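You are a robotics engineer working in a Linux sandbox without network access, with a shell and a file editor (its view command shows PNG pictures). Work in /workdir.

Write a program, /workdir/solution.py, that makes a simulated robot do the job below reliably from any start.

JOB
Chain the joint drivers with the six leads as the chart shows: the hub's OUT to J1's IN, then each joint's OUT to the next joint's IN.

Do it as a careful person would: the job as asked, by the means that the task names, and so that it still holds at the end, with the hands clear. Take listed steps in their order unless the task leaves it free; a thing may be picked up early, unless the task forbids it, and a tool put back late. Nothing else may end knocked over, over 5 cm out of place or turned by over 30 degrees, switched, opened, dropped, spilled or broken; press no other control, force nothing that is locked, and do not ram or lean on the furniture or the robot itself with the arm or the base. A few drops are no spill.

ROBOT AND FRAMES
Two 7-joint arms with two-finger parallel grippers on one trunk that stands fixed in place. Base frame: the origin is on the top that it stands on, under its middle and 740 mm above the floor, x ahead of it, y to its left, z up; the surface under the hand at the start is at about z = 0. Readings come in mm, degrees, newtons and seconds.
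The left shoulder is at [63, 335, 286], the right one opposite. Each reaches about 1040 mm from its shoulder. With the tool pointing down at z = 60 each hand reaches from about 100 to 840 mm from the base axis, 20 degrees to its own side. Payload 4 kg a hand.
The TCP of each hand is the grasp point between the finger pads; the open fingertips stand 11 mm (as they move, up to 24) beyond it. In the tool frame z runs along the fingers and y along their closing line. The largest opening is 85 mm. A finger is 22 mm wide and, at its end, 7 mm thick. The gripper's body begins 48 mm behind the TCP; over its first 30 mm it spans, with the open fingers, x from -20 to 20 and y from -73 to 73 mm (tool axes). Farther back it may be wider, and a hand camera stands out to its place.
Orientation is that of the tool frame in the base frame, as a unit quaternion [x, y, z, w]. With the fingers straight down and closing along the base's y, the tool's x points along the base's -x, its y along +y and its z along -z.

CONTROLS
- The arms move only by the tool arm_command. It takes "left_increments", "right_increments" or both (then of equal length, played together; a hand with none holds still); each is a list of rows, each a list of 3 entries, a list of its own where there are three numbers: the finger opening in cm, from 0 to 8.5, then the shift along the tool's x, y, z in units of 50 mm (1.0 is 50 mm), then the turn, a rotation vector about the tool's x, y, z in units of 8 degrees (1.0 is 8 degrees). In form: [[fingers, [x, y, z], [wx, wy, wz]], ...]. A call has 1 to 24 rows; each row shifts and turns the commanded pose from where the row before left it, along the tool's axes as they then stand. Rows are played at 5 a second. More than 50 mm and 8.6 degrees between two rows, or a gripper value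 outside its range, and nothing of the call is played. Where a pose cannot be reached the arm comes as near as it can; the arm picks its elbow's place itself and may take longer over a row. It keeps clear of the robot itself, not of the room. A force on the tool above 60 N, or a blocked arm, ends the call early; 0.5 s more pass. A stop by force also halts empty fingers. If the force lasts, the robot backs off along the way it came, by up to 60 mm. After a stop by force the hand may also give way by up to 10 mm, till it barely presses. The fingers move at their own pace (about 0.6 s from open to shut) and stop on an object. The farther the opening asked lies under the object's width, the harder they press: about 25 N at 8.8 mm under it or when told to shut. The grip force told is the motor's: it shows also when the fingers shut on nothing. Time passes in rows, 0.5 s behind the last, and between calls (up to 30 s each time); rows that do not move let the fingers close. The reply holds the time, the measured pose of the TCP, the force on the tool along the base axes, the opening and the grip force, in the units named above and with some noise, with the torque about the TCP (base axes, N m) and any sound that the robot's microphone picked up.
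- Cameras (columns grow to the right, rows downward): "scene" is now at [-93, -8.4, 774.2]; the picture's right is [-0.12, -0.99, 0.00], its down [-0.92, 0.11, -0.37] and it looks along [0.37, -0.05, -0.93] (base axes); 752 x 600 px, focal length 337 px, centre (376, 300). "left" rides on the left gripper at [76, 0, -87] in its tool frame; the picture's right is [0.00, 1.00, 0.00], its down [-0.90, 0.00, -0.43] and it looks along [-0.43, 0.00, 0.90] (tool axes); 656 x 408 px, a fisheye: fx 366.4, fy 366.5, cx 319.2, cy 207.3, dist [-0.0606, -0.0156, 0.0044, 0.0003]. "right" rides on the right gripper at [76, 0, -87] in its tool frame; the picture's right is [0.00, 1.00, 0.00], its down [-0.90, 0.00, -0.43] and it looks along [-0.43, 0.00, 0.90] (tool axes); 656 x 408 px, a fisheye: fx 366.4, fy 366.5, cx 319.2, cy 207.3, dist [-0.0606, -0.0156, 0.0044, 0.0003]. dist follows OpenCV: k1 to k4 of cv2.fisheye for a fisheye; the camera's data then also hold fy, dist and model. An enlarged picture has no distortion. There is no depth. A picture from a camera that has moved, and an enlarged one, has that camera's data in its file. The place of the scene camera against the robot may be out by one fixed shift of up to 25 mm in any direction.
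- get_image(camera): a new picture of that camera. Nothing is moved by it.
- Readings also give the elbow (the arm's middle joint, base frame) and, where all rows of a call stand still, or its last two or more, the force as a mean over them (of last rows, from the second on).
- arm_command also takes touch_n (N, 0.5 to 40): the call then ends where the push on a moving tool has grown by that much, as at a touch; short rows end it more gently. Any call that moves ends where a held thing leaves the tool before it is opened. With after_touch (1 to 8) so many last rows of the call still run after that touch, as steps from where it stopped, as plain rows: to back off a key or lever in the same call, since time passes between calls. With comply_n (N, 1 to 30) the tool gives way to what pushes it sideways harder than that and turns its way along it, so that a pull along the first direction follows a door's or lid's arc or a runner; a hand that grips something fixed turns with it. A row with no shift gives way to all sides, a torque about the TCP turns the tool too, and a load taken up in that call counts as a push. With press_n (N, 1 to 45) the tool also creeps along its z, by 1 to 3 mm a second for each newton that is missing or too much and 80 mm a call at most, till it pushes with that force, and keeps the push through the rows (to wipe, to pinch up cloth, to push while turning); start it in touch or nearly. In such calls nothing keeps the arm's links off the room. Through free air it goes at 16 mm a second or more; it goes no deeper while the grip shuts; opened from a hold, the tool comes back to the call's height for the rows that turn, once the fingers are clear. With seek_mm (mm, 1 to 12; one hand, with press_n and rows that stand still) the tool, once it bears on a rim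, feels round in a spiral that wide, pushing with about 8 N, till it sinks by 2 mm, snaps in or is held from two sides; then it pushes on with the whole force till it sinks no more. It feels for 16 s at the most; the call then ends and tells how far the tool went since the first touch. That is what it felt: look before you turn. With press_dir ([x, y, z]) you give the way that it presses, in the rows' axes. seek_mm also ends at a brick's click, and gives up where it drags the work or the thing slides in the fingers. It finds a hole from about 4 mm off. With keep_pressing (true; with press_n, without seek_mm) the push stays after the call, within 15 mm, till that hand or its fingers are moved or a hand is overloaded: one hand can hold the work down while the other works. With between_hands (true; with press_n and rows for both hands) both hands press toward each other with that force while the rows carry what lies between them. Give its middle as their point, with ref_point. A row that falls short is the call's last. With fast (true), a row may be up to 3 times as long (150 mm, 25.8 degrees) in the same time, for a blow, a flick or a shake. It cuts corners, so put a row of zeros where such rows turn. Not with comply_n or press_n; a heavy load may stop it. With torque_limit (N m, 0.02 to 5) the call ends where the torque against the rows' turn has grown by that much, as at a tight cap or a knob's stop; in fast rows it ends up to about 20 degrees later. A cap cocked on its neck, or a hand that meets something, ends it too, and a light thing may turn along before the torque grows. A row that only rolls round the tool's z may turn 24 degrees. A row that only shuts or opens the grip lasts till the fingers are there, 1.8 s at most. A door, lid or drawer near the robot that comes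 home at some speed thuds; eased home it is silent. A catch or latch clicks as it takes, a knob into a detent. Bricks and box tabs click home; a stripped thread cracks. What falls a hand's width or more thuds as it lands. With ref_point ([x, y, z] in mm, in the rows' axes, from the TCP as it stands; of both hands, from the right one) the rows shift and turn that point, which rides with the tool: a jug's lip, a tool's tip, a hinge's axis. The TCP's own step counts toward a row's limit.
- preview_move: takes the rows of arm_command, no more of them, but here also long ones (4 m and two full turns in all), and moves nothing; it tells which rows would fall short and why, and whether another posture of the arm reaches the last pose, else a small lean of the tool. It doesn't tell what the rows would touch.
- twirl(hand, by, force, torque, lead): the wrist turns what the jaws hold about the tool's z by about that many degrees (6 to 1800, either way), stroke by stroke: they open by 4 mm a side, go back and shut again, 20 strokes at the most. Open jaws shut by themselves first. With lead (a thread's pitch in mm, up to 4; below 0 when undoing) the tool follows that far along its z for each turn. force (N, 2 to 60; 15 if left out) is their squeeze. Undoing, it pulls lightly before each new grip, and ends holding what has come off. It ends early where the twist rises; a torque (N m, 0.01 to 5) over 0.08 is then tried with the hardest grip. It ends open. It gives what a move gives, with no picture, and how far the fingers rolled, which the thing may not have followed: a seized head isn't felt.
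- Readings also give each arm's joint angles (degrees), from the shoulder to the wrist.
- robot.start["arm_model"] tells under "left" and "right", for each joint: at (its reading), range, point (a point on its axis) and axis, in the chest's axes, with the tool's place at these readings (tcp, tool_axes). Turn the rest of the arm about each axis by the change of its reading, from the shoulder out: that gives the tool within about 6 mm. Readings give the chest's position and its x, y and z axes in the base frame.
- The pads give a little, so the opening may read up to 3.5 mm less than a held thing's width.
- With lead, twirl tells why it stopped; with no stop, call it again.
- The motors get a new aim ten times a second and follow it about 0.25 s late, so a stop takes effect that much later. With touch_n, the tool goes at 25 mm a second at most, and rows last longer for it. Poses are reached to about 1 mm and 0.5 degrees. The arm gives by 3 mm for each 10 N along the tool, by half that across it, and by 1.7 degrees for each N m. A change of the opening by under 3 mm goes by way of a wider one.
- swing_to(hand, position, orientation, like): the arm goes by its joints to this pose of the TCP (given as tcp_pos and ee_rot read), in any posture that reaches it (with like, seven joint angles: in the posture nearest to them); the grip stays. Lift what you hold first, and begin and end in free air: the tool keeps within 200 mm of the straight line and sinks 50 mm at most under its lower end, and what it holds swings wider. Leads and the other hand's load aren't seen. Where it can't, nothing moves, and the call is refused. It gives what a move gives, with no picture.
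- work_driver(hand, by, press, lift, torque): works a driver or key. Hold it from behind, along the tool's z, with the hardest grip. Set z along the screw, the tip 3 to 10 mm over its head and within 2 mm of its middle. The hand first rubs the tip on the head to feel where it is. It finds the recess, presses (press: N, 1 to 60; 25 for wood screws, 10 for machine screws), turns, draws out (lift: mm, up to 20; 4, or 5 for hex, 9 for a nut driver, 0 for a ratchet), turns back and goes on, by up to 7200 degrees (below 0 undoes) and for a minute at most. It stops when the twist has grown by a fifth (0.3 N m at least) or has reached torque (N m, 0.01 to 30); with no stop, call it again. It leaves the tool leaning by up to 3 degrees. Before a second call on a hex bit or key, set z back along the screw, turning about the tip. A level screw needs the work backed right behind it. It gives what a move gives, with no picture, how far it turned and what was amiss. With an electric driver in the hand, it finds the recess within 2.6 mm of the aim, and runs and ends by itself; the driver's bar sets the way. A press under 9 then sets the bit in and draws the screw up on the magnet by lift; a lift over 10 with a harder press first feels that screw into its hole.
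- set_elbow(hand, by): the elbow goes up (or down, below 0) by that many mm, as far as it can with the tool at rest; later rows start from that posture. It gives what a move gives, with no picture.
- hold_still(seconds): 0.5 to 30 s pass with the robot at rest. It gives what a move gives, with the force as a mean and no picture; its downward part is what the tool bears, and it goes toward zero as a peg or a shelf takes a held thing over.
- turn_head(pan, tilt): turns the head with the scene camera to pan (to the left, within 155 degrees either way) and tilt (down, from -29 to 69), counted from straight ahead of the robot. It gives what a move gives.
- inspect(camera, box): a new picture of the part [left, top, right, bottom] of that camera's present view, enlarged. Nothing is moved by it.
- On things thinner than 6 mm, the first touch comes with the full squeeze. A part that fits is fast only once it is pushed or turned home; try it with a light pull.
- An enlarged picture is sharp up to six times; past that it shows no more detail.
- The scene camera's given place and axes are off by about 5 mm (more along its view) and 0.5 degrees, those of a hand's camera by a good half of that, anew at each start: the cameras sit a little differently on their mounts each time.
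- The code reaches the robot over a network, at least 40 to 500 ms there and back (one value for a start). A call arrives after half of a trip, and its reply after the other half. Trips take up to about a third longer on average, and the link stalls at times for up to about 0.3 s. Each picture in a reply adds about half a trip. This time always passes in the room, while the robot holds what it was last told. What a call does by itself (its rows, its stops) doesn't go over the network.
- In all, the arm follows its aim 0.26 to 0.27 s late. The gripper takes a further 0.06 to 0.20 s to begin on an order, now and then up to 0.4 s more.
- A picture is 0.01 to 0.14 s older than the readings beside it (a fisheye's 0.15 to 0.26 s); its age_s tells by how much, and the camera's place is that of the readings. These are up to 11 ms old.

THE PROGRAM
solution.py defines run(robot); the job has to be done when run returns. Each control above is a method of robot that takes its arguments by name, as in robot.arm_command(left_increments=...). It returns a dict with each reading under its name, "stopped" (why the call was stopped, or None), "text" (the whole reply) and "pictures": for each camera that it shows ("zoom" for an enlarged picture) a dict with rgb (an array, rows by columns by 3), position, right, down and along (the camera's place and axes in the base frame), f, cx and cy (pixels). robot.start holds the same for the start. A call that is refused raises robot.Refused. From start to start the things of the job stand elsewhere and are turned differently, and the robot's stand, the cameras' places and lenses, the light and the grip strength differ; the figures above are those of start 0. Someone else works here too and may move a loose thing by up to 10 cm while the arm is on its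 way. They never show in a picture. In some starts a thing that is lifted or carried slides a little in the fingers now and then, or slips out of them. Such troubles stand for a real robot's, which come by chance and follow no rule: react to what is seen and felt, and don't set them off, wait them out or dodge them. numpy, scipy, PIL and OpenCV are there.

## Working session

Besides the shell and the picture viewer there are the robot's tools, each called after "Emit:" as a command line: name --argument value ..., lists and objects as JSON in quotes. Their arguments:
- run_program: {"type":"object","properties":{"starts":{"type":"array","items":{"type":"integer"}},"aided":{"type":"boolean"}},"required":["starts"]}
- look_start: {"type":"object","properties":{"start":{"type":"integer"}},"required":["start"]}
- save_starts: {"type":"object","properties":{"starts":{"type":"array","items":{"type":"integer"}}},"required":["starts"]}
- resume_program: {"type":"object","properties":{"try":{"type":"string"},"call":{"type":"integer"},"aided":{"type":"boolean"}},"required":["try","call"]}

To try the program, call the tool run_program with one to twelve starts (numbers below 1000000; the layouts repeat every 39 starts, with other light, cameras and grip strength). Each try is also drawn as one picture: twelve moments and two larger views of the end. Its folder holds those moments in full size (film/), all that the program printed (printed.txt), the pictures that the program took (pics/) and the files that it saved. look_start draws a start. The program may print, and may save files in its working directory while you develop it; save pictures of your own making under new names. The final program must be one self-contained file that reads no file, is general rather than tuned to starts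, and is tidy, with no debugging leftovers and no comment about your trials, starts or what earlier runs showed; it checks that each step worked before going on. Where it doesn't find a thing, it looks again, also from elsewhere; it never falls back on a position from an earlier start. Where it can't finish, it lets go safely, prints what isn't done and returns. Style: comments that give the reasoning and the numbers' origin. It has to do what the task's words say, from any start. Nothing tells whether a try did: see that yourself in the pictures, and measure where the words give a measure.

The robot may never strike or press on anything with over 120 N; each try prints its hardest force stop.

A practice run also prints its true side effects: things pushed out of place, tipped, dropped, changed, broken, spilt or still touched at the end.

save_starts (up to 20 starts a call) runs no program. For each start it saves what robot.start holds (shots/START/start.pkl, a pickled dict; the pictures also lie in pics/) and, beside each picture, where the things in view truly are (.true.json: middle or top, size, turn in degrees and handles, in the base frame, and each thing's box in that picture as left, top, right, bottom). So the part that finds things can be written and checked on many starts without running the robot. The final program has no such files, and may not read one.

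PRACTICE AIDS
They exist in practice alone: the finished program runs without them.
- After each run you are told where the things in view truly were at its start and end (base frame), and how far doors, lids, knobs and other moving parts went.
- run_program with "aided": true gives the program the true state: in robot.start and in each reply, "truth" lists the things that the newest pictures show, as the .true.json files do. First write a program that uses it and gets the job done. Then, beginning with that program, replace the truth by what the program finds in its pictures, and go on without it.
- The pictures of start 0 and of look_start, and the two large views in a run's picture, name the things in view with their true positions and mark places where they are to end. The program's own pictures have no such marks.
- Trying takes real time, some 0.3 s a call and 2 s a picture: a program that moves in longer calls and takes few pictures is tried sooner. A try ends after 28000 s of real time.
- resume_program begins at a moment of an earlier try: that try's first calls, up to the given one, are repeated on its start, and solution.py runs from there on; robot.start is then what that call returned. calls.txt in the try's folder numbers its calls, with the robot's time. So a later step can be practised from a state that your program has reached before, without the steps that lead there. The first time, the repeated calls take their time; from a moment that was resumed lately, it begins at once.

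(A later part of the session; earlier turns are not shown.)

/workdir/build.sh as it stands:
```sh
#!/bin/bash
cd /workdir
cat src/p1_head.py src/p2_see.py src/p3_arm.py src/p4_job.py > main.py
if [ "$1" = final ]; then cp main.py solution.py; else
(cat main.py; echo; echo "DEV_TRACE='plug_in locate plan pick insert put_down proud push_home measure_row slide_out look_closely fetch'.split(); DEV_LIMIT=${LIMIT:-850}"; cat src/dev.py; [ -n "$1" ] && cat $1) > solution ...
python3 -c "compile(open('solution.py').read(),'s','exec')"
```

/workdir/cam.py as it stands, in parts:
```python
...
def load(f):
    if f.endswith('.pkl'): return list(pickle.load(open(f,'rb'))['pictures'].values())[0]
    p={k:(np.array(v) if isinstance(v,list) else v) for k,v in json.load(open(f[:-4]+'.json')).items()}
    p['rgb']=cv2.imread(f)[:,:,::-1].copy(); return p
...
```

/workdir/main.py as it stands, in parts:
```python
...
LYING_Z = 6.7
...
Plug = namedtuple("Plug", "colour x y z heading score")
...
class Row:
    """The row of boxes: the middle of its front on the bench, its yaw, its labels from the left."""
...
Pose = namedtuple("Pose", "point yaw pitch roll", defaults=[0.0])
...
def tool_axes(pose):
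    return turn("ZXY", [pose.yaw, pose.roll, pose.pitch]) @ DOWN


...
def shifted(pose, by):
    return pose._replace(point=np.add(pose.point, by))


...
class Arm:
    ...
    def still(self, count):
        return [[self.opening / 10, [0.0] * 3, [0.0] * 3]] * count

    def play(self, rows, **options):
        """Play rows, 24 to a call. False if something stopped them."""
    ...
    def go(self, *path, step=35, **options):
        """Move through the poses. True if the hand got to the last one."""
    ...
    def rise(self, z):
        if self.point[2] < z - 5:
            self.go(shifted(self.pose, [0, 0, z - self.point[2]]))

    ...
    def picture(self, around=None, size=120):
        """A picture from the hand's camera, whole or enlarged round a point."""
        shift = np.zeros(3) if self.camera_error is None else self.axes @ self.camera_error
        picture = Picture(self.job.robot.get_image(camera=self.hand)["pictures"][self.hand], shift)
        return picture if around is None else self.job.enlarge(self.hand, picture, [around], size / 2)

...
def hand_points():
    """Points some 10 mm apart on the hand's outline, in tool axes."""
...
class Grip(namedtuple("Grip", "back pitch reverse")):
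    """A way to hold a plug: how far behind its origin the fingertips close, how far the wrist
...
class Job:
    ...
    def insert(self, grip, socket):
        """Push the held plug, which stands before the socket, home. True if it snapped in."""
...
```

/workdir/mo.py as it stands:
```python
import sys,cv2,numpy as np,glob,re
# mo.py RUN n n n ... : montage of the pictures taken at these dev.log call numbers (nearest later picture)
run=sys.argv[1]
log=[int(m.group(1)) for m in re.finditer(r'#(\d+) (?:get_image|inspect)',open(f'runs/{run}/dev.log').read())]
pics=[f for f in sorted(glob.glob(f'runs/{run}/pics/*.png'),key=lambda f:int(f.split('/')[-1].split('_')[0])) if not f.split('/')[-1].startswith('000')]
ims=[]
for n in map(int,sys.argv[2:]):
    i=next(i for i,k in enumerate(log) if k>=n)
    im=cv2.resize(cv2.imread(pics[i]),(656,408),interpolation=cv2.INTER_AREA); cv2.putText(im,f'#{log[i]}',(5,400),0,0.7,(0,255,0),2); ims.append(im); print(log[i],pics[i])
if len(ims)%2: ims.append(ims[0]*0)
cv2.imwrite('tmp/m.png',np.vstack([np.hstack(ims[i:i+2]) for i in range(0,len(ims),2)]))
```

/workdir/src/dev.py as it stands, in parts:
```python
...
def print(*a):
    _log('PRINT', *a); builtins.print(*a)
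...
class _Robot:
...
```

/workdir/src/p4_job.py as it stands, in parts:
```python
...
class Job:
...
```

View /workdir/tmp/m.png

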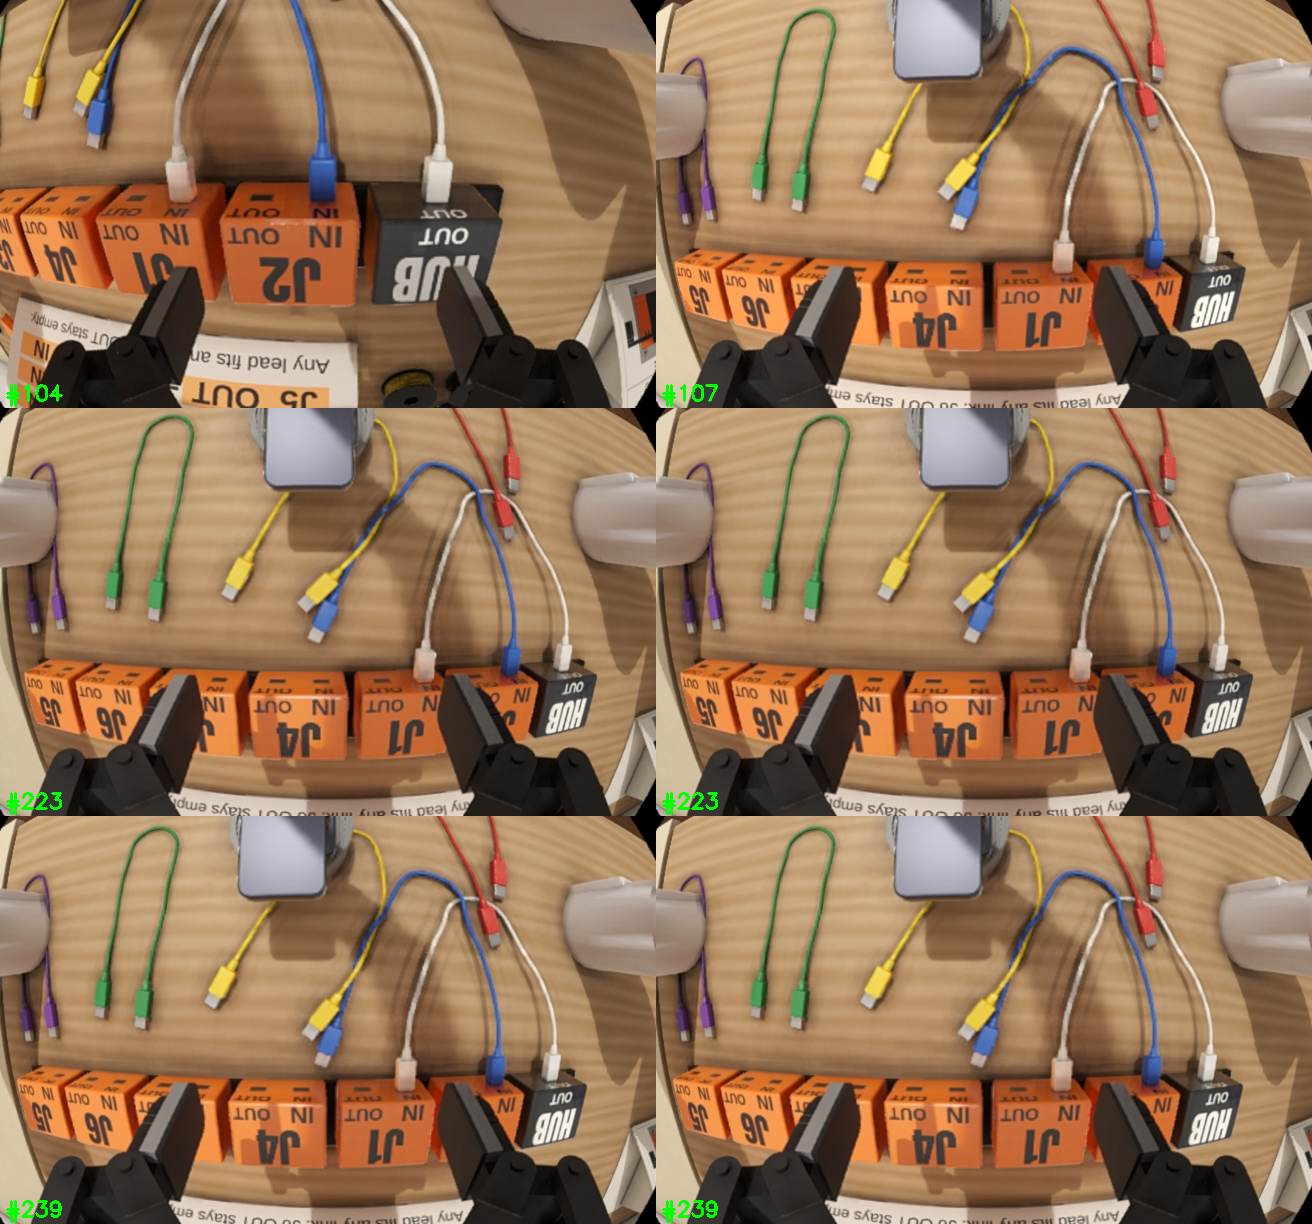

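```bash
cd /workdir && for s in 0 3 9 10 12 16 18 25 27 31 34 36; do grep -h "'touch_n': 6" runs/016_start$s/dev.log | grep stopped | cut -c1-100 | sed "s/^/$s /"; done; sed -n 110,118p runs/016_start9/calls.txt | cut -c1-200; grep -h "meet the" runs/016_start12/dev.log | cut -c1-220 | sed 's/#[0-9]*//' | sort | uniq -c | sort -rn | head -5; ls tmp | head -80
```

```text
3    #398 t803 arm_c l {'touch_n': 6} [ 202.8 -351.3   37. ] F [ 0.  -0.3  0.6] w 21.5 q [ 89  72  40 
9    #115 t171 arm_c r {'touch_n': 6} [174.5   8.4  32.5] F [ 0.8 -0.4  1.2] w 22.0 q [101  40  42 124
9    #130 t199 arm_c r {'touch_n': 6} [157.9  16.6  38.6] F [-0.4 -0.1  0. ] w 21.7 q [115  42  46 122
9    #144 t222 arm_c r {'touch_n': 6} [168.4  11.6  35.3] F [ 0.6 -0.3  1.2] w 21.9 q [ 65  35   2 123
9    #158 t245 arm_c r {'touch_n': 6} [176.2   8.2  32.7] F [ 1.  -0.3  2.1] w 22.3 q [108  45  54 124
9    #173 t274 arm_c r {'touch_n': 6} [157.7  16.2  38.4] F [0.  0.2 1. ] w 21.6 q [116  43  48 122 -3
9    #188 t304 arm_c r {'touch_n': 6} [176.6   8.3  33.3] F [ 0.5 -0.3  1.7] w 22.4 q [107  44  52 124
9    #202 t326 arm_c r {'touch_n': 6} [170.1  12.   35.7] F [0.7 0.  1.1] w 21.6 q [ 76  35  17 124 -4
9    #216 t350 arm_c r {'touch_n': 6} [172.6   9.5  35. ] F [0.4 0.3 1.2] w 21.6 q [114  44  49 123 -4
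9    #246 t392 arm_c r {'touch_n': 6} [175.8  35.   38.5] F [-0.1 -0.7  1.5] w 21.6 q [ 98  38  24 118
9    #268 t429 arm_c l {'touch_n': 6} [188.6  31.7  34.6] F [ 0.4 -0.4  1.4] w 22.2 q [110  37  36 142
10    #78 t148 arm_c r {'touch_n': 6} [ 57.9 116.4  36.8] F [-0.4 -0.2  0.5] w 22.0 q [103  41  19 107 
12    #160 t215 arm_c r {'touch_n': 6} [194.8 114.2  28.1] F [-1.   0.3  1.4] w 22.1 q [ 75  42   4 103
18    #155 t256 arm_c r {'touch_n': 6} [196.3   9.6  28.1] F [ 1.9 -0.8  0.5] w 21.9 q [ 63  36  -7 121
27    #60 t123 arm_c r {'touch_n': 6} [170.3 -39.4  31.2] F [-0.3 -0.8  0.6] w 21.6 q [ 75  32   8 132 
31    #367 t513 arm_c l {'touch_n': 6} [ 139.5 -120.3   36.7] F [-0.2  0.1  1.4] w 22.0 q [ 68  43 -18 
31    #418 t589 arm_c l {'touch_n': 6} [ 116.9 -207.1   36.9] F [0.1 1.1 1.3] w 21.4 q [103  52  34  87
31    #439 t624 arm_c l {'touch_n': 6} [ 124.8 -233.4   37. ] F [ 0.2  0.4 -0.5] w 21.8 q [ 97  53  26 
31    #478 t680 arm_c l {'touch_n': 6} [ 154.9 -217.1   34.3] F [0.4 1.5 0.3] w 22.5 q [ 80  49 -10  87
31    #493 t701 arm_c l {'touch_n': 6} [ 159.8 -218.5   36.7] F [1.1 0.7 0.8] w 21.9 q [ 70  52 -16  81
31    #506 t720 arm_c l {'touch_n': 6} [ 159.1 -219.5   34.5] F [ 1.1 -0.7  1.1] w 22.3 q [89 49 -2 90 
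31    #608 t866 arm_c l {'touch_n': 6} [ 185.8 -190.    31.2] F [-0.1  0.3  1.3] w 22.4 q [ 64  51 -22 
110 159.2 s arm_command
111 159.2 s get_image
112 160.6 s preview_move
113 166.0 s arm_command
114 167.8 s arm_command
115 171.1 s arm_command
116 172.5 s arm_command
117 175.9 s arm_command
118 176.9 s arm_command
      7     preview l left hand would fall short: row 3, 4, 5 (row 3: the arm would meet the robot's body; short by 19.0 mm and 0.0 degrees; no clear posture reaches the last pose from here; it does with the tool turned by
      6     preview l left hand would fall short: row 3, 4, 5 (row 3: the arm would meet the robot's body; short by 9.0 mm and 0.0 degrees; no clear posture reaches the last pose from here; it does with the tool turned by 
      6     preview l left hand would fall short: row 3, 4, 5 (row 3: the arm would meet the robot's body; short by 8.0 mm and 0.0 degrees; no clear posture reaches the last pose from here; it does with the tool turned by 
      5     preview l left hand would fall short: row 3, 4, 5 (row 3: the arm would meet the robot's body; short by 18.0 mm and 0.0 degrees; no clear posture reaches the last pose from here; it does with the tool turned by
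      5     preview l left hand would fall short: row 3, 4, 5 (row 3: the arm would meet the robot's body; short by 12.0 mm and 0.0 degrees; no clear posture reaches the last pose from here; it does with the tool turned by
a.jpg
a.png
b.jpg
b.png
cells.npy
col.py
exp_map.py
l.py
lay.pkl
lay.py
m.png
m0.jpg
m1.jpg
m1.png
m2.jpg
m3.jpg
mont.py
rowpos.py
shifts.pkl
t_assign.py
t_cal.py
t_clut.py
t_col.py
t_det.py
t_gl.py
t_row.py
t_row2.py
x_dangle.py
```

```bash
cd /workdir && sed -n 99,135p runs/016_start10/dev.log | cut -c1-190; python3 mo.py 016_start10 72 86; cp tmp/m.png tmp/a.png; python3 mo.py 016_start31 360 374; python3 -c "
import cv2,numpy as np
cv2.imwrite('tmp/m.png',np.vstack([cv2.imread('tmp/a.png'),cv2.imread('tmp/m.png')]))"
```

```text
> plug_in [[HUB OUT] [J1 IN]] 
> locate white 
   #67 t129 arm_c r  [ 33.7 152.3 109.8] F [-0.5 -0.1 -0.8] w 22.4 q [102  36  15  96 -12  50  43]  
   #68 preview r every row is in reach
   #69 t132 arm_c r  [159.4 108.7 215.2] F [-0.7 -0.3 -0.2] w 85.3 q [ 65  28  -4  90 -13  68 117]  
   #70 get_image {'camera': 'right'}
< locate [[whi(63.9,101.5,7,h-69.0,s0.81)] _]
> plan [[C:whi(63.9,101.5,7,h-69.0,s0.81) [J1 IN] 0.0]] [right left] 
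   #71 preview r every row is in reach
< plan [M(0.5 right whi(63.9,101.5,7,h-69.0,s0.81) ('J1', 'IN') G(17, 0, False) True) []]
> look_closely whi(63.9,101.5,7,h-69.0,s0.81) 
   #72 preview r every row is in reach
   #73 t137 arm_c r  [141.5 123.8 135.6] F [ 0.   0.2 -1.4] w 85.3 q [ 68  34  -4  95 -14  56 118]  
   #74 get_image {'camera': 'right'}
< look_closely C:whi(64.3,101.6,7,h-69.0,s0.84)
> plan [[C:whi(64.3,101.6,7,h-69.0,s0.84) [J1 IN] 0.0]] [right left] 
   #75 preview r every row is in reach
< plan [M(0.5 right whi(64.3,101.6,7,h-69.0,s0.84) ('J1', 'IN') G(17, 0, False) True) []]
> pick M(0.5 right whi(64.3,101.6,7,h-69.0,s0.84) ('J1', 'IN') G(17, 0, False) True) [] 
   #76 t144 arm_c r  [ 58.3 116.   87.4] F [-0.2  0.2  0.1] w 22.0 q [105  35  23 105 -20  43  39]  
   #77 t145 arm_c r  [ 58.4 116.   87.7] F [ 1.2 -0.4  0.3] w 22.0 q [105  35  23 105 -20  43  39]  
   #78 t148 arm_c r {'touch_n': 6} [ 57.9 116.4  36.8] F [-0.4 -0.2  0.5] w 22.0 q [103  41  19 107 -22  36  41] stopped in row 13 (right hand): the force on the tool changed by as much as w
< pick False
   #79 t150 arm_c r  [ 57.1 116.7  36.8] F [ 0.8 -0.5  0. ] w 22.0 q [103  41  19 107 -22  36  41]  
   #80 t154 arm_c r {'touch_n': 5} [ 58.4 116.1  96.3] F [-1.  -0.5 -1.2] w 22.0 q [104  34  21 104 -18  44  38]  
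< plug_in None
> plug_in [[HUB OUT] [J1 IN]] 
> locate white 
   #81 t155 arm_c r  [ 57.6 116.8 110.3] F [ 0.3 -0.1  0. ] w 22.0 q [105  33  22 104 -17  46  37]  
   #82 preview r every row is in reach
   #83 t158 arm_c r  [159.1 101.3 216.8] F [0.2 0.1 0.6] w 85.1 q [ 69  27   3  91 -16  69 120]  
   #84 get_image {'camera': 'right'}
< locate [[whi(63.3,101.8,7,h-69.5,s0.81)] _]
> plan [[C:whi(63.3,101.8,7,h-69.5,s0.81) [J1 IN] 0.0]] [right left] 
   #85 preview r every row is in reach
< plan [M(6.5 right whi(63.3,101.8,7,h-69.5,s0.81) ('J1', 'IN') G(17, -10, False) True) []]
> look_closely whi(63.3,101.8,7,h-69.5,s0.81) 
74 runs/016_start10/pics/093_right.png
88 runs/016_start10/pics/110_right.png
360 runs/016_start31/pics/403_zoom.png
379 runs/016_start31/pics/423_left.png
```

View /workdir/tmp/m.png

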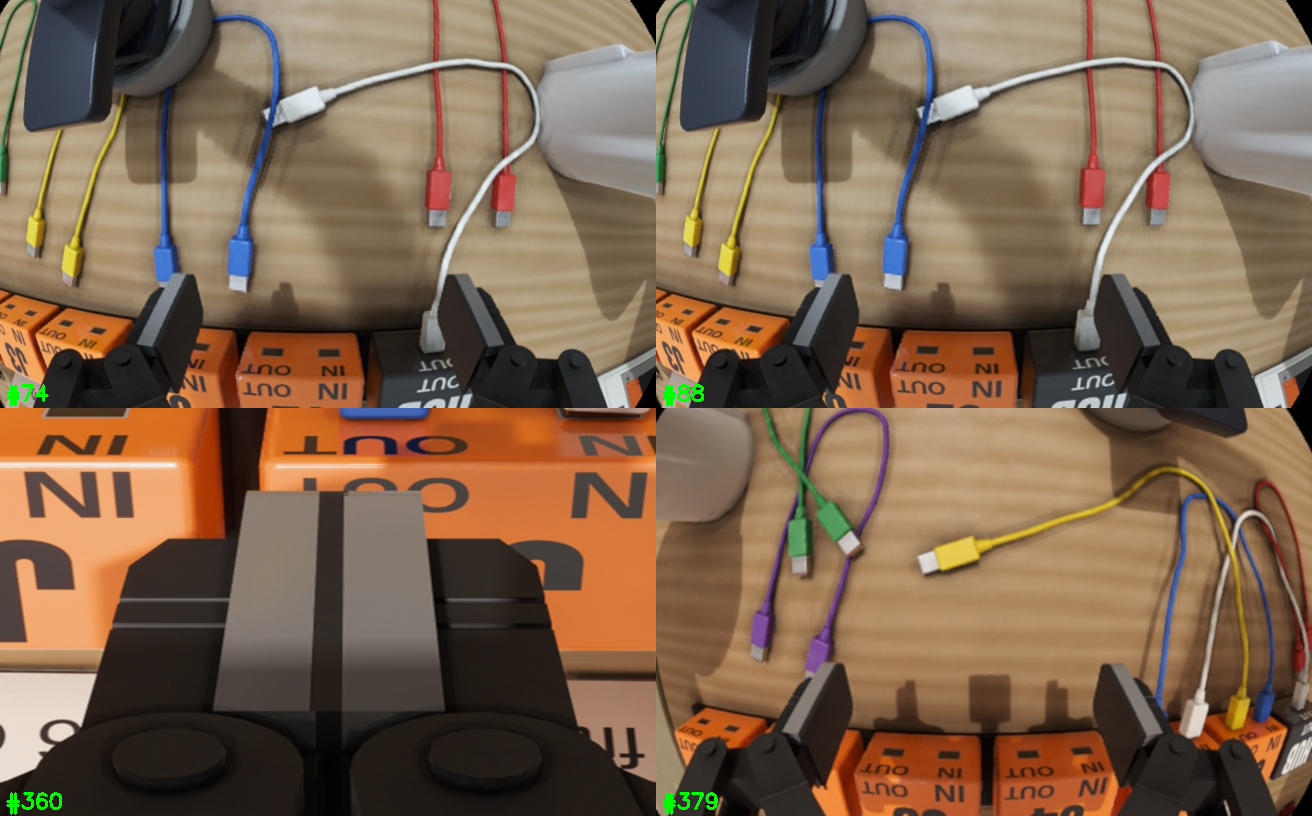

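```bash
cd /workdir && cat > tmp/x_prev.py <<'EOF'

def run(robot):
    import json
    job = Job(robot); arm = job.arms[1]; job.arm = arm
    job.row = Row((268, -60), 0, "HUB J2 J1 J4 J3 J6 J5".split())
    arm.rise(200)
    arm.opening = 30.0
    arm.go(Pose((240, -220, 220), 0, 0))
    rng = np.random.default_rng(1); out = open('prev.jsonl', 'w')
    for i in range(1400):
        plug = Plug('red', rng.uniform(110, 280), rng.uniform(-430, -210), rng.choice([6.7, 6.7, 40, 72]), rng.uniform(-85, 70), 0)
        grip = Grip(17, rng.choice([0, 0, 10, -10, 20, -20, 30]), rng.random() < 0.4)
        pose = grip.pose(plug)
        rows = arm.rows([pose._replace(point=np.array([250, -250, 150.])), pose], 2000, 100)
        text = robot.preview_move(left_increments=rows)['text']
        out.write(json.dumps([list(map(float, pose.point)), float(pose.yaw), float(pose.pitch), len(rows), text]) + '\n'); out.flush()
EOF
./build.sh tmp/x_prev.py; sed -n 252,256p runs/016_start3/calls.txt
```

```text
252 495.4 s arm_command
253 495.9 s preview_move
254 497.7 s arm_command
255 498.1 s get_image
256 498.9 s preview_move
```

Emit:
resume_program --try "016_start3" --call 255

```text
start 3: the program ran to its end; ended at 1103 s after 1402 calls; force stops 0; side effects: none; picture: runs/017_start3/film.png
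truly, at the start (base frame, mm): red lead middle [98.0, 182.0, 3.0]; red plug middle [202.0, 214.0, 7.0], turned -87.0 degrees; red plug middle [205.0, 162.0, 7.0], turned -87.0 degrees; white lead middle [28.0, 38.0, 3.0]; white plug middle [109.0, 110.0, 7.0], turned -62.0 degrees; white plug middle [133.0, 64.0, 7.0], turned -62.0 degrees; blue lead middle [117.0, 33.0, 8.0]; blue plug middle [224.0, 26.0, 7.0], turned -108.0 degrees; blue plug middle [208.0, -23.0, 7.0], turned -108.0 degrees; yellow lead middle [57.0, -111.0, 3.0]; yellow plug middle [158.0, -71.0, 7.0], turned -83.0 degrees; yellow plug middle [165.0, -123.0, 7.0], turned -83.0 degrees; green lead middle [53.0, -230.0, 4.0]; green plug middle [159.0, -194.0, 7.0], turned -81.0 degrees; green plug middle [157.0, -243.0, 7.0], turned -82.0 degrees; purple lead middle [107.0, -267.0, 3.0]
truly, at the end (base frame, mm): red lead middle [98.0, 182.0, 3.0]; red plug middle [202.0, 214.0, 7.0], turned -87.0 degrees; red plug middle [205.0, 162.0, 7.0], turned -87.0 degrees; white lead middle [159.0, 124.0, 21.0]; white plug middle [257.0, 198.0, 40.0], turned -90.0 degrees; white plug middle [257.0, 44.0, 40.0], turned -90.0 degrees; blue lead middle [135.0, 32.0, 14.0]; blue plug middle [197.0, 133.0, 6.0], turned -50.0 degrees; blue plug middle [257.0, 8.0, 40.0], turned -90.0 degrees; yellow lead middle [57.0, -111.0, 3.0]; yellow plug middle [158.0, -71.0, 7.0], turned -82.0 degrees; yellow plug middle [165.0, -123.0, 7.0], turned -83.0 degrees; green lead middle [156.0, -103.0, 22.0]; green plug middle [257.0, -42.0, 40.0], turned -90.0 degrees; green plug middle [257.0, -164.0, 40.0], turned -90.0 degrees; purple lead middle [137.0, -138.0, 14.0]
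```

```bash
cd /workdir && cat > tmp/t_sieve.py <<'EOF'
import json,re,sys,collections
sys.path.insert(0,'.')
from main import *
D=[json.loads(l) for l in open('runs/017_start3/prev.jsonl')]
kinds=collections.Counter(); R=[]
P=hand_points()
for p,yaw,pitch,n,t in D:
    pose=Pose(np.array(p),yaw,pitch)
    if 'fall short' not in t: k='ok'
    else:
        m=re.search(r'\(row \d+: (.*?);',t); k=m.group(1)[:40] if m else t[:60]
        if 'no clear posture' not in t and 'no posture' not in t: k+=' (other posture)'
    kinds[k]+=1
    A=tool_axes(pose); pts=pose.point+P@A.T
    foot=np.array([60,-330])
    d=np.linalg.norm(pts[:,:2]-foot,axis=1).min()
    R.append((k,d,pose,A))
print(kinds)
import pickle; pickle.dump(R,open('tmp/sv.pkl','wb'))
for lo in range(0,130,8):
    c=collections.Counter(k[:28] for k,d,_,_ in R if lo<=d<lo+8); print(lo,dict(c))
print([t for *_,t in D if 'fall' in t][:3])
EOF
python3 tmp/t_sieve.py
```

```text
Counter({'ok': 595, "the arm would meet the robot's body": 286, 'the arm would meet the other arm': 221, 'joint 4 at its end (1 is at the shoulder': 168, 'joint 6 at its end (1 is at the shoulder': 69, 'joint 6 at its end (1 is at the shoulder (other posture)': 22, 'joint 4, 6 at its end (1 is at the shoul': 17, 'joint 6, 7 at its end (1 is at the shoul': 12, "the arm would meet the robot's body (other posture)": 4, 'the arm would meet the other arm (other posture)': 2, 'joint 7 at its end (1 is at the shoulder': 2, 'joint 6, 7 at its end (1 is at the shoul (other posture)': 1, 'joint 4, 7 at its end (1 is at the shoul': 1})
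0 {'the arm would meet the robot': 71, 'the arm would meet the other': 94, 'joint 4 at its end (1 is at ': 2, 'joint 6 at its end (1 is at ': 1}
8 {'the arm would meet the robot': 27, 'the arm would meet the other': 27, 'joint 6 at its end (1 is at ': 1}
16 {'the arm would meet the robot': 31, 'joint 6, 7 at its end (1 is ': 1, 'the arm would meet the other': 19, 'ok': 2, 'joint 4 at its end (1 is at ': 2, 'joint 6 at its end (1 is at ': 1}
24 {'the arm would meet the other': 20, 'the arm would meet the robot': 33, 'ok': 4, 'joint 6 at its end (1 is at ': 1, 'joint 4 at its end (1 is at ': 2, 'joint 6, 7 at its end (1 is ': 1}
32 {'the arm would meet the robot': 49, 'the arm would meet the other': 16, 'joint 6 at its end (1 is at ': 3, 'joint 4 at its end (1 is at ': 4, 'ok': 4}
40 {'ok': 15, 'the arm would meet the robot': 42, 'the arm would meet the other': 19, 'joint 6 at its end (1 is at ': 3, 'joint 6, 7 at its end (1 is ': 1, 'joint 4 at its end (1 is at ': 2}
48 {'ok': 30, 'the arm would meet the other': 11, 'joint 6 at its end (1 is at ': 7, 'the arm would meet the robot': 24, 'joint 4 at its end (1 is at ': 3, 'joint 4, 6 at its end (1 is ': 1}
56 {'the arm would meet the other': 7, 'ok': 44, 'the arm would meet the robot': 12, 'joint 6 at its end (1 is at ': 4, 'joint 4 at its end (1 is at ': 5, 'joint 4, 6 at its end (1 is ': 2, 'joint 6, 7 at its end (1 is ': 1}
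64 {'ok': 50, 'joint 4 at its end (1 is at ': 12, 'the arm would meet the other': 3, 'joint 6 at its end (1 is at ': 4, 'the arm would meet the robot': 1, 'joint 4, 6 at its end (1 is ': 1}
72 {'joint 4 at its end (1 is at ': 8, 'joint 6 at its end (1 is at ': 7, 'ok': 53, 'joint 4, 6 at its end (1 is ': 3, 'the arm would meet the other': 2}
80 {'ok': 59, 'joint 4 at its end (1 is at ': 15, 'joint 4, 6 at its end (1 is ': 2, 'joint 6 at its end (1 is at ': 4}
88 {'joint 4 at its end (1 is at ': 13, 'ok': 41, 'joint 6 at its end (1 is at ': 8, 'the arm would meet the other': 1, 'joint 4, 6 at its end (1 is ': 2}
96 {'ok': 42, 'joint 4 at its end (1 is at ': 9, 'joint 6 at its end (1 is at ': 2, 'joint 4, 7 at its end (1 is ': 1, 'the arm would meet the other': 2, 'joint 6, 7 at its end (1 is ': 1}
104 {'ok': 47, 'joint 4 at its end (1 is at ': 16, 'joint 6 at its end (1 is at ': 3, 'joint 6, 7 at its end (1 is ': 2, 'the arm would meet the other': 1}
112 {'ok': 44, 'joint 4 at its end (1 is at ': 12, 'joint 6 at its end (1 is at ': 6, 'the arm would meet the other': 1, 'joint 4, 6 at its end (1 is ': 1, 'joint 7 at its end (1 is at ': 1}
120 {'ok': 32, 'joint 4 at its end (1 is at ': 19, 'joint 6 at its end (1 is at ': 7, 'joint 6, 7 at its end (1 is ': 2, 'joint 4, 6 at its end (1 is ': 3}
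128 {'ok': 32, 'joint 4 at its end (1 is at ': 12, 'joint 6 at its end (1 is at ': 4, 'joint 6, 7 at its end (1 is ': 1}
['left hand would fall short: row 3 (row 3: joint 4 at its end (1 is at the shoulder); short by 76.0 mm and 0.0 degrees; no clear posture reaches the last pose from here; it does with the tool turned by [-29.0, 4.0, 4.0] degrees about the base axes)', 'left hand would fall short: row 2 (row 2: joint 4 at its end (1 is at the shoulder); short by 71.0 mm and 0.0 degrees; no clear posture reaches the last pose from here; it does with the tool turned by [-28.0, 12.0, 0.0] degrees about the base axes)', 'left hand would fall short: row 3 (row 3: joint 4 at its end (1 is at the shoulder); short by 16.0 mm and 0.0 degrees; no clear posture reaches the last pose from here; it does with the tool turned by [-14.0, 4.0, -3.0] degrees about the base axes)']
```

```bash
cd /workdir && cat > tmp/t_sieve2.py <<'EOF'
import pickle,sys
sys.path.insert(0,'.')
from main import *
from scipy.optimize import minimize
R=pickle.load(open('tmp/sv.pkl','rb'))
st=pickle.load(open('shots/0/start.pkl','rb')); m=st['arm_model']['left']; J=np.array(m['point']); sh=J[1]+st['chest position']; wl=np.linalg.norm(m['tcp']-J[5]); print(sh,wl,m['range'])
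S=[(k,p,A) for k,d,p,A in R if k=='ok' or 'meet' in k]
y=np.array([k!='ok' for k,_,_ in S]); T=np.array([p.point for _,p,_ in S]); A=np.array([a for *_,a in S])
def margin(v,parts):
    foot=v[:2]; ds=[]
    pts=[((v[2],0,v[3]),v[4]),((0,0,v[5]),v[6]),((0,v[7],v[8]),v[9]),((0,-v[7],v[8]),v[9]),((0,0,v[10]),v[11])]
    for i in parts:
        q,r=pts[i]; ds.append(np.linalg.norm((T+A@np.array(q,float))[:,:2]-foot,axis=1)-r)
    return np.min(ds,0)
for parts in ([0,1],[0,1,4],[0,2,3,4],[0,1,2,3,4]):
    v0=np.array([60,-330,76,-87,80,-100,105,45,-60,70,-230,105.])
    f=lambda v:np.logaddexp(0,np.where(y,1,-1)*margin(v,parts)/2).sum()
    r=minimize(f,v0,method='Powell'); mg=margin(r.x,parts)
    print(parts,r.x.round(),round(r.fun),'false ok',((mg>0)&y).sum(),'false no',((mg<0)&~y).sum(),'| before',((margin(v0,parts)>0)&y).sum(),((margin(v0,parts)<0)&~y).sum(), np.sort(mg[y])[-8:].round())
out=[]
for k,d,p,a in R:
    if 'meet' in k: continue
    w=p.point-wl*a[:,2]-sh; L=np.linalg.norm(w); ang=np.degrees(np.arccos(w@a[:,2]/L))
    out.append((k[:10],L,ang))
import collections
for lo in range(70,135,4):
    print(lo,dict(collections.Counter(k for k,L,a in out if lo<=a<lo+4 and L<731)), np.round([L for k,L,a in out if lo<=a<lo+4 and L<731 and k.startswith('joint 6')][:10]))
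EOF
python3 tmp/t_sieve2.py
```

```text
[ 62.4 334.8 285.8] 309.50008077543373 [[-175.0, 175.0], [-126.0, 126.0], [-175.0, 175.0], [2.0, 145.0], [-175.0, 175.0], [-117.0, 117.0], [-175.0, 175.0]]
[0, 1] [  24. -351.   65. -136.  135. -153.  158.   45.  -60.   70. -230.  105.] 198 false ok 23 false no 26 | before 156 7 [11. 17. 17. 20. 20. 21. 26. 38.]
[0, 1, 4] [  33. -348.   69. -135.  122.  -95.  144.   45.  -60.   70. -239.  144.] 142 false ok 19 false no 21 | before 125 8 [ 5.  6.  6.  7. 13. 19. 30. 34.]
[0, 2, 3, 4] [  28. -350.   53. -112.  134. -100.  105.    8.  -88.  142. -273.  146.] 129 false ok 19 false no 20 | before 106 8 [ 4.  5.  5.  6.  9. 16. 30. 31.]
[0, 1, 2, 3, 4] [  29. -349.   52. -114.  133.    3.  121.   71.  -95.   86. -274.  144.] 116 false ok 16 false no 15 | before 103 8 [ 2.  3.  3.  5. 10. 17. 25. 31.]
70 {'ok': 9} []
74 {'ok': 27} []
78 {'ok': 33} []
82 {'ok': 44} []
86 {'ok': 52} []
90 {'ok': 58} []
94 {'ok': 143} []
98 {'ok': 91} []
102 {'ok': 39} []
106 {'ok': 37} []
110 {'ok': 16, 'joint 6 at': 4} [677. 689. 719. 707.]
114 {'ok': 10, 'joint 6, 7': 2, 'joint 6 at': 8} [721. 715. 727. 716. 710. 726. 680. 706. 723. 723.]
118 {'joint 6 at': 4, 'ok': 3} [698. 717. 711. 711.]
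122 {'joint 6 at': 3} [727. 721. 721.]
126 {} []
130 {} []
134 {} []
```

```bash
cd /workdir && cat >> tmp/t_sieve2.py <<'EOF'
print('fixed foot')
def mg2(v,foot=(60,-330)):
    pts=[((v[0],0,v[1]),v[2]),((0,0,v[3]),v[4]),((0,0,v[5]),v[6])]
    return np.min([np.linalg.norm((T+A@np.array(q,float))[:,:2]-foot,axis=1)-r for q,r in pts],0)
for foot in ((60,-330),(63,-335),(45,-340),(30,-350)):
    r=minimize(lambda v:np.logaddexp(0,np.where(y,1,-1)*mg2(v,foot)/2).sum(),[60,-115,100,-90,110,-260,110.],method='Powell'); mg=mg2(r.x,foot)
    print(foot,r.x.round(),round(r.fun),'false ok',((mg>0)&y).sum(),'false no',((mg<0)&~y).sum(),np.sort(mg[y])[-10:].round(),np.sort(mg[~y])[:10].round())
mg=mg2(r.x,foot)
for i in np.argsort(-mg*y)[:5]: print(S[i][0],S[i][1])
EOF
python3 tmp/t_sieve2.py | sed -n '/fixed/,$p'
```

```text
fixed foot
(60, -330) [  55. -129.  104. -111.  121. -251.  120.] 246 false ok 27 false no 27 [ 8.  9.  9. 12. 18. 29. 30. 41. 48. 49.] [-20. -10.  -9.  -9.  -7.  -7.  -7.  -7.  -7.  -6.]
(63, -335) [  54. -122.  102. -106.  120. -249.  118.] 200 false ok 22 false no 26 [ 5.  5.  6.  8. 15. 25. 26. 38. 45. 45.] [-16.  -8.  -7.  -7.  -6.  -6.  -6.  -5.  -5.  -5.]
(45, -340) [  57. -115.  114. -101.  133. -257.  133.] 148 false ok 18 false no 22 [ 3.  4.  4.  4.  4. 15. 18. 28. 38. 41.] [-16. -10.  -6.  -6.  -5.  -4.  -3.  -3.  -3.  -3.]
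(30, -350) [  52. -111.  132.  -93.  147. -266.  147.] 133 false ok 19 false no 22 [ 2.  3.  3.  6.  7.  8.  8. 15. 28. 29.] [-14. -11. -10.  -9.  -7.  -6.  -6.  -5.  -5.  -4.]
the arm would meet the other arm Pose(point=array([ 250.04508109, -411.51748787,   93.14499817]), yaw=28.574624165201456, pitch=-20.0, roll=0.0)
the arm would meet the other arm Pose(point=array([ 196.89759666, -438.19346356,   93.14499817]), yaw=39.34228249470769, pitch=-20.0, roll=0.0)
the arm would meet the other arm Pose(point=array([ 214.45596934, -432.6676274 ,   27.84499817]), yaw=206.79171158193293, pitch=20.0, roll=0.0)
the arm would meet the other arm Pose(point=array([ 232.4604597 , -403.37035556,   27.84499817]), yaw=27.457560414908244, pitch=-20.0, roll=0.0)
the arm would meet the robot's body Pose(point=array([ 166.96703269, -276.19794024,   28.1429822 ]), yaw=-54.987796661978564, pitch=-10.0, roll=0.0)
```

```bash
cd /workdir && sed -n 165,182p runs/016_start9/dev.log | cut -c1-170; cat > tmp/x_spread.py <<'EOF'

def run(robot):
    r = _Robot(robot)
    job = Job(r); arm = job.arms[0]; job.arm = arm
    job.row = Row((218, -10), 0, "HUB J2 J1 J4 J3 J6 J5".split())
    start = arm.pose
    def shot(name):
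        arm.opening = 85.0
        arm.go(shifted(start, [0, 0, 110]))
        cv2.imwrite(name, arm.picture().rgb[:, :, ::-1])
    for k in range(2):
        arm.opening = 22.0
        arm.play(arm.still(3), press_n=3)
        arm.opening = 55.0
        arm.play(arm.still(8), press_n=3)
        arm.aim = arm.point, arm.axes
        arm.go(shifted(arm.pose, [0, 0, 30]), step=5)
        shot(f's{k}.png')
        arm.opening = 22.0
        arm.go(shifted(start, [0, 0, 30]))
        arm.go(shifted(start, [0, 0, -9]), step=5, touch_n=6)
EOF
./build.sh tmp/x_spread.py
```

```text
> plan [[C:blu(174.6,8.7,7,h-21.5,s0.93) [J1 OUT] 0.0]] [right left] 
   #108 preview r every row is in reach
< plan [M(15.6 right blu(174.6,8.7,7,h-21.5,s0.93) ('J1', 'OUT') G(3, 0, True) False) []]
> look_closely blu(174.6,8.7,7,h-21.5,s0.93) 
   #109 preview r every row is in reach
   #110 t159 arm_c r  [202.7  17.4 135.9] F [ 0.  -0.5  0.4] w 85.0 q [ 51  28  -9 108 -11  53 128]  
   #111 get_image {'camera': 'right'}
< look_closely C:blu(176.3,8.9,7,h-20.8,s0.87)
> plan [[C:blu(176.3,8.9,7,h-20.8,s0.87) [J1 OUT] 0.0]] [right left] 
   #112 preview r every row is in reach
< plan [M(15.0 right blu(176.3,8.9,7,h-20.8,s0.87) ('J1', 'OUT') G(3, 0, True) False) []]
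> pick M(15.0 right blu(176.3,8.9,7,h-20.8,s0.87) ('J1', 'OUT') G(3, 0, True) False) [] 
   #113 t166 arm_c r  [179.   10.9  96.6] F [ 0.2 -1.   0.2] w 22.0 q [105  30  44 122 -30  38 -27]  
   #114 t168 arm_c r  [173.8   9.   88.9] F [-0.3 -0.8  0.1] w 22.0 q [108  34  52 122 -40  43 -51]  
   #115 t171 arm_c r {'touch_n': 6} [174.5   8.4  32.5] F [ 0.8 -0.4  1.2] w 22.0 q [101  40  42 124 -49  35 -43] stopped in row 13 (right hand): the force on the tool ch
< pick False
   #116 t172 arm_c r  [174.8   8.6  32.7] F [ 1.2 -0.3  2.5] w 22.0 q [101  40  42 124 -49  35 -43]  
   #117 t176 arm_c r {'touch_n': 5} [174.7   9.1  91.8] F [ 0.4 -0.8 -0.1] w 22.0 q [108  34  51 121 -38  43 -52]  
```

Emit:
resume_program --try "016_start9" --call 130

```text
start 9: the program ran to its end; ended at 222 s after 16 calls; force stops 0; side effects: bus yellow lead a is still touched; picture: runs/018_start9/film.png
truly, at the start (base frame, mm): red lead middle [-85.0, 176.0, 3.0]; red plug middle [22.0, 195.0, 7.0], turned -93.0 degrees; red plug middle [19.0, 143.0, 7.0], turned -94.0 degrees; white lead middle [31.0, 133.0, 3.0]; white plug middle [135.0, 165.0, 7.0], turned -87.0 degrees; white plug middle [138.0, 113.0, 7.0], turned -87.0 degrees; blue lead middle [47.0, 28.0, 4.0]; blue plug middle [146.0, 74.0, 7.0], turned -79.0 degrees; blue plug middle [156.0, 23.0, 7.0], turned -82.0 degrees; yellow lead middle [30.0, -38.0, 4.0]; yellow plug middle [135.0, -14.0, 7.0], turned -93.0 degrees; yellow plug middle [135.0, -66.0, 7.0], turned -90.0 degrees; green lead middle [42.0, -149.0, 3.0]; green plug middle [151.0, -145.0, 7.0], turned -102.0 degrees; green plug middle [139.0, -196.0, 7.0], turned -102.0 degrees; purple lead middle [59.0, -317.0, 3.0]
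truly, at the end (base frame, mm): red lead middle [-48.0, 153.0, 3.0]; red plug middle [23.0, 196.0, 7.0], turned -91.0 degrees; red plug middle [72.0, 180.0, 7.0], turned -70.0 degrees; white lead middle [110.0, 170.0, 21.0]; white plug middle [207.0, 248.0, 40.0], turned -90.0 degrees; white plug middle [207.0, 94.0, 40.0], turned -90.0 degrees; blue lead middle [92.0, 113.0, 14.0]; blue plug middle [207.0, 180.0, 40.0], turned -90.0 degrees; blue plug middle [169.0, 12.0, 7.0], turned -113.0 degrees; yellow lead middle [49.0, 23.0, 3.0]; yellow plug middle [145.0, 7.0, 6.0], turned -132.0 degrees; yellow plug middle [133.0, -64.0, 7.0], turned -119.0 degrees; green lead middle [42.0, -149.0, 3.0]; green plug middle [151.0, -145.0, 7.0], turned -102.0 degrees; green plug middle [139.0, -196.0, 7.0], turned -102.0 degrees; purple lead middle [59.0, -317.0, 3.0]
```

```bash
cd /workdir && cut -c1-170 runs/018_start9/dev.log; python3 -c "
import cv2,numpy as np
cv2.imwrite('tmp/m.png',np.hstack([cv2.imread(f'runs/018_start9/s{k}.png') for k in (0,1)]))"
```

```text
   #1 t200 arm_c r {'press_n': 3} [157.3  16.6  38.6] F [0.6 0.5 2.1] w 21.9 q [115  43  48 122 -39  33 -64]  
   #2 t202 arm_c r {'press_n': 3} [158.9  15.7  29.8] F [-0.6  0.2  0.3] w 54.8 q [115  44  47 123 -40  32 -63]  
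   #3 t204 arm_c r  [158.6  16.   59.9] F [ 0.1  0.1 -0.1] w 54.8 q [118  40  51 122 -36  36 -66]  
   #4 t206 arm_c r  [157.6  16.9 149.3] F [-0.9  0.7  0.4] w 85.1 q [126  31  63 116 -23  50 -74]  
   #5 get_image {'camera': 'right'}
   #6 t207 arm_c r  [157.1  17.2  68.7] F [-0.2 -0.3 -0.5] w 22.1 q [118  40  52 121 -34  38 -67]  
   #7 t209 arm_c r {'touch_n': 6} [157.2  17.6  38.5] F [ 1.  -1.1  0.6] w 22.4 q [115  43  47 122 -38  34 -65] stopped in row 8 (right hand): the force on the tool chang
   #8 t211 arm_c r {'press_n': 3} [157.2  17.6  38.5] F [-0.4 -0.6  3.6] w 22.4 q [115  43  47 122 -38  34 -65]  
   #9 t213 arm_c r {'press_n': 3} [159.4  17.2  29.7] F [-0.1 -0.5  0.9] w 55.4 q [114  44  46 122 -40  32 -64]  
   #10 t215 arm_c r  [159.6  16.6  58.6] F [0.1 0.  0.8] w 55.4 q [116  40  50 121 -35  36 -66]  
   #11 t217 arm_c r  [157.1  16.9 148.4] F [ 0.   0.4 -0.2] w 85.4 q [126  31  62 116 -23  50 -75]  
   #12 get_image {'camera': 'right'}
   #13 t218 arm_c r  [156.3  15.5  67.7] F [ 0.7 -0.4  0.4] w 22.3 q [118  39  52 122 -34  38 -68]  
   #14 t219 arm_c r  [156.2  15.6  67.9] F [-0.2  0.2  0. ] w 22.3 q [118  39  52 122 -34  38 -68]  
   #15 t220 arm_c r  [157.5  17.3  68.9] F [0.5 0.5 0.8] w 22.3 q [118  39  52 121 -34  38 -68]  
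   #16 t222 arm_c r {'touch_n': 6} [158.2  17.9  38.4] F [-0.3  0.1  1.5] w 22.3 q [114  42  46 122 -38  33 -65] stopped in row 8 (right hand): the force on the tool chan
```

View /workdir/tmp/m.png

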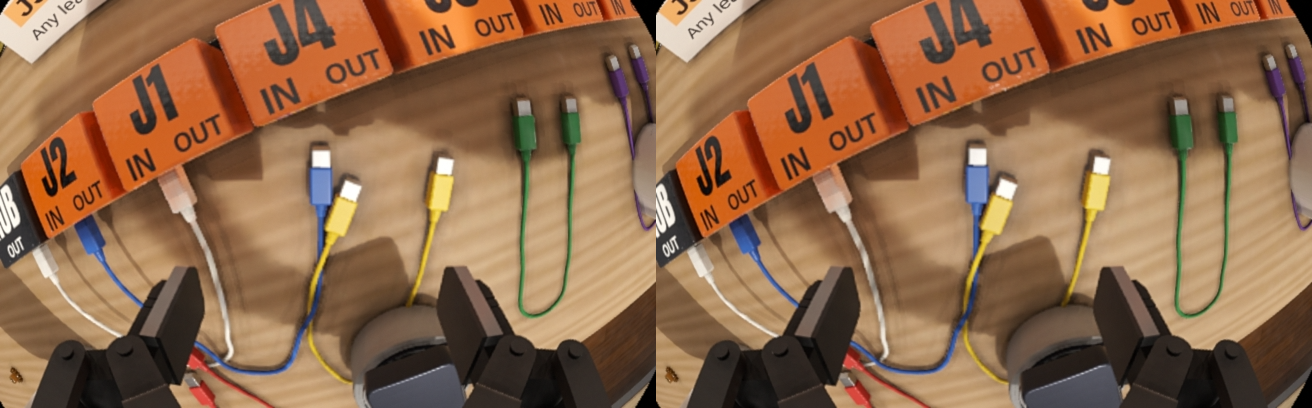

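```bash
cd /workdir && cat > tmp/x_drag.py <<'EOF'

def run(robot):
    r = _Robot(robot)
    job = Job(r); arm = job.arms[0]; job.arm = arm
    job.row = Row((218, -10), 0, "HUB J2 J1 J4 J3 J6 J5".split())
    start = arm.pose
    def shot(name):
        arm.opening = 85.0
        arm.go(shifted(start, [0, 0, 110]))
        cv2.imwrite(name, arm.picture().rgb[:, :, ::-1])
    arm.go(shifted(start, [0, 0, 30]))
    for k, (plug, dy) in enumerate([(Plug('blue', 178, 8, LYING_Z, -23, 0), 25), (Plug('yellow', 153, 0, LYING_Z, -42, 0), -25)]):
        pose = Grip(12, 0, True).pose(plug)
        arm.opening = 0.0
        arm.go(shifted(pose, [0, 0, 25]))
        arm.play(arm.still(3))
        arm.go(pose, step=5, touch_n=4)
        arm.play(arm.still(3) + arm.rows([shifted(arm.pose, [0, dy, 0])], 3, 5) + arm.still(2), press_n=5)
        arm.aim = arm.point, arm.axes
        arm.go(shifted(arm.pose, [0, 0, 30]), step=5)
        shot(f's{k}.png')
EOF
./build.sh tmp/x_drag.py
```

```text
(no output)
```

Emit:
resume_program --try "016_start9" --call 130

```text
start 9: the program ran to its end; ended at 223 s after 15 calls; force stops 0; side effects: none; picture: runs/019_start9/film.png
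truly, at the start (base frame, mm): red lead middle [-85.0, 176.0, 3.0]; red plug middle [22.0, 195.0, 7.0], turned -93.0 degrees; red plug middle [19.0, 143.0, 7.0], turned -94.0 degrees; white lead middle [31.0, 133.0, 3.0]; white plug middle [135.0, 165.0, 7.0], turned -87.0 degrees; white plug middle [138.0, 113.0, 7.0], turned -87.0 degrees; blue lead middle [47.0, 28.0, 4.0]; blue plug middle [146.0, 74.0, 7.0], turned -79.0 degrees; blue plug middle [156.0, 23.0, 7.0], turned -82.0 degrees; yellow lead middle [30.0, -38.0, 4.0]; yellow plug middle [135.0, -14.0, 7.0], turned -93.0 degrees; yellow plug middle [135.0, -66.0, 7.0], turned -90.0 degrees; green lead middle [42.0, -149.0, 3.0]; green plug middle [151.0, -145.0, 7.0], turned -102.0 degrees; green plug middle [139.0, -196.0, 7.0], turned -102.0 degrees; purple lead middle [59.0, -317.0, 3.0]
truly, at the end (base frame, mm): red lead middle [-48.0, 153.0, 3.0]; red plug middle [23.0, 196.0, 7.0], turned -91.0 degrees; red plug middle [72.0, 180.0, 7.0], turned -70.0 degrees; white lead middle [110.0, 170.0, 21.0]; white plug middle [207.0, 248.0, 40.0], turned -90.0 degrees; white plug middle [207.0, 94.0, 40.0], turned -90.0 degrees; blue lead middle [93.0, 115.0, 14.0]; blue plug middle [207.0, 180.0, 40.0], turned -90.0 degrees; blue plug middle [173.0, 16.0, 7.0], turned -111.0 degrees; yellow lead middle [51.0, 24.0, 3.0]; yellow plug middle [148.0, 11.0, 7.0], turned -131.0 degrees; yellow plug middle [133.0, -64.0, 7.0], turned -119.0 degrees; green lead middle [42.0, -149.0, 3.0]; green plug middle [151.0, -145.0, 7.0], turned -102.0 degrees; green plug middle [139.0, -196.0, 7.0], turned -102.0 degrees; purple lead middle [59.0, -317.0, 3.0]
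```

```bash
cd /workdir && cut -c1-170 runs/019_start9/dev.log; python3 -c "
import cv2,numpy as np
cv2.imwrite('tmp/m.png',np.hstack([cv2.imread(f'runs/019_start9/s{k}.png') for k in (0,1)]))"
```

```text
   #1 t200 arm_c r  [157.4  16.9  68.5] F [-0.6  0.5  0.3] w 84.8 q [119  40  53 121 -34  38 -67]  
   #2 t201 arm_c r  [166.7  12.4  53.3] F [0.6 0.6 0. ] w 0.0 q [103  37  42 123 -43  36 -53]  
   #3 t202 arm_c r  [166.7  12.4  53.2] F [-0.1 -0.1 -0.9] w 0.0 q [103  37  42 123 -43  36 -53]  
   #4 t204 arm_c r {'touch_n': 4} [167.4  12.4  36.9] F [ 0.5 -0.8  0.8] w 0.0 q [101  39  39 124 -46  34 -50] stopped in row 6 (right hand): the force on the tool change
   #5 t208 arm_c r {'press_n': 5} [167.6  38.1  31.7] F [-0.4  0.4  0.1] w 0.0 q [101  41  39 119 -45  36 -53]  
   #6 t210 arm_c r  [167.6  38.1  62.3] F [ 0.5  0.4 -0.2] w 0.0 q [104  38  43 118 -40  40 -57]  
   #7 t211 arm_c r  [156.4  16.  149.7] F [ 0.6  0.4 -0.5] w 85.2 q [126  30  62 117 -22  50 -76]  
   #8 get_image {'camera': 'right'}
   #9 t213 arm_c r  [144.2   7.6  53.4] F [-0.1  0.  -0.1] w 0.1 q [109  37  46 126 -47  36 -71]  
   #10 t214 arm_c r  [144.1   7.7  53.6] F [ 0.   0.2 -0.2] w 0.1 q [109  37  46 126 -47  36 -71]  
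   #11 t216 arm_c r {'touch_n': 4} [143.8   8.2  36.9] F [-1.1  0.7  0.3] w 0.1 q [107  39  43 126 -50  34 -68] stopped in row 6 (right hand): the force on the tool chang
   #12 t219 arm_c r {'press_n': 5} [144.1 -17.7  29.1] F [-0.3  0.5  0. ] w 0.1 q [104  38  40 131 -54  29 -62]  
   #13 t221 arm_c r  [143.6 -17.6  59.4] F [0.6 0.2 0.2] w 0.1 q [108  34  46 130 -46  34 -69]  
   #14 t223 arm_c r  [156.2  17.5 148.9] F [ 0.5  0.6 -0.1] w 85.4 q [124  29  59 116 -20  49 -78]  
   #15 get_image {'camera': 'right'}
```

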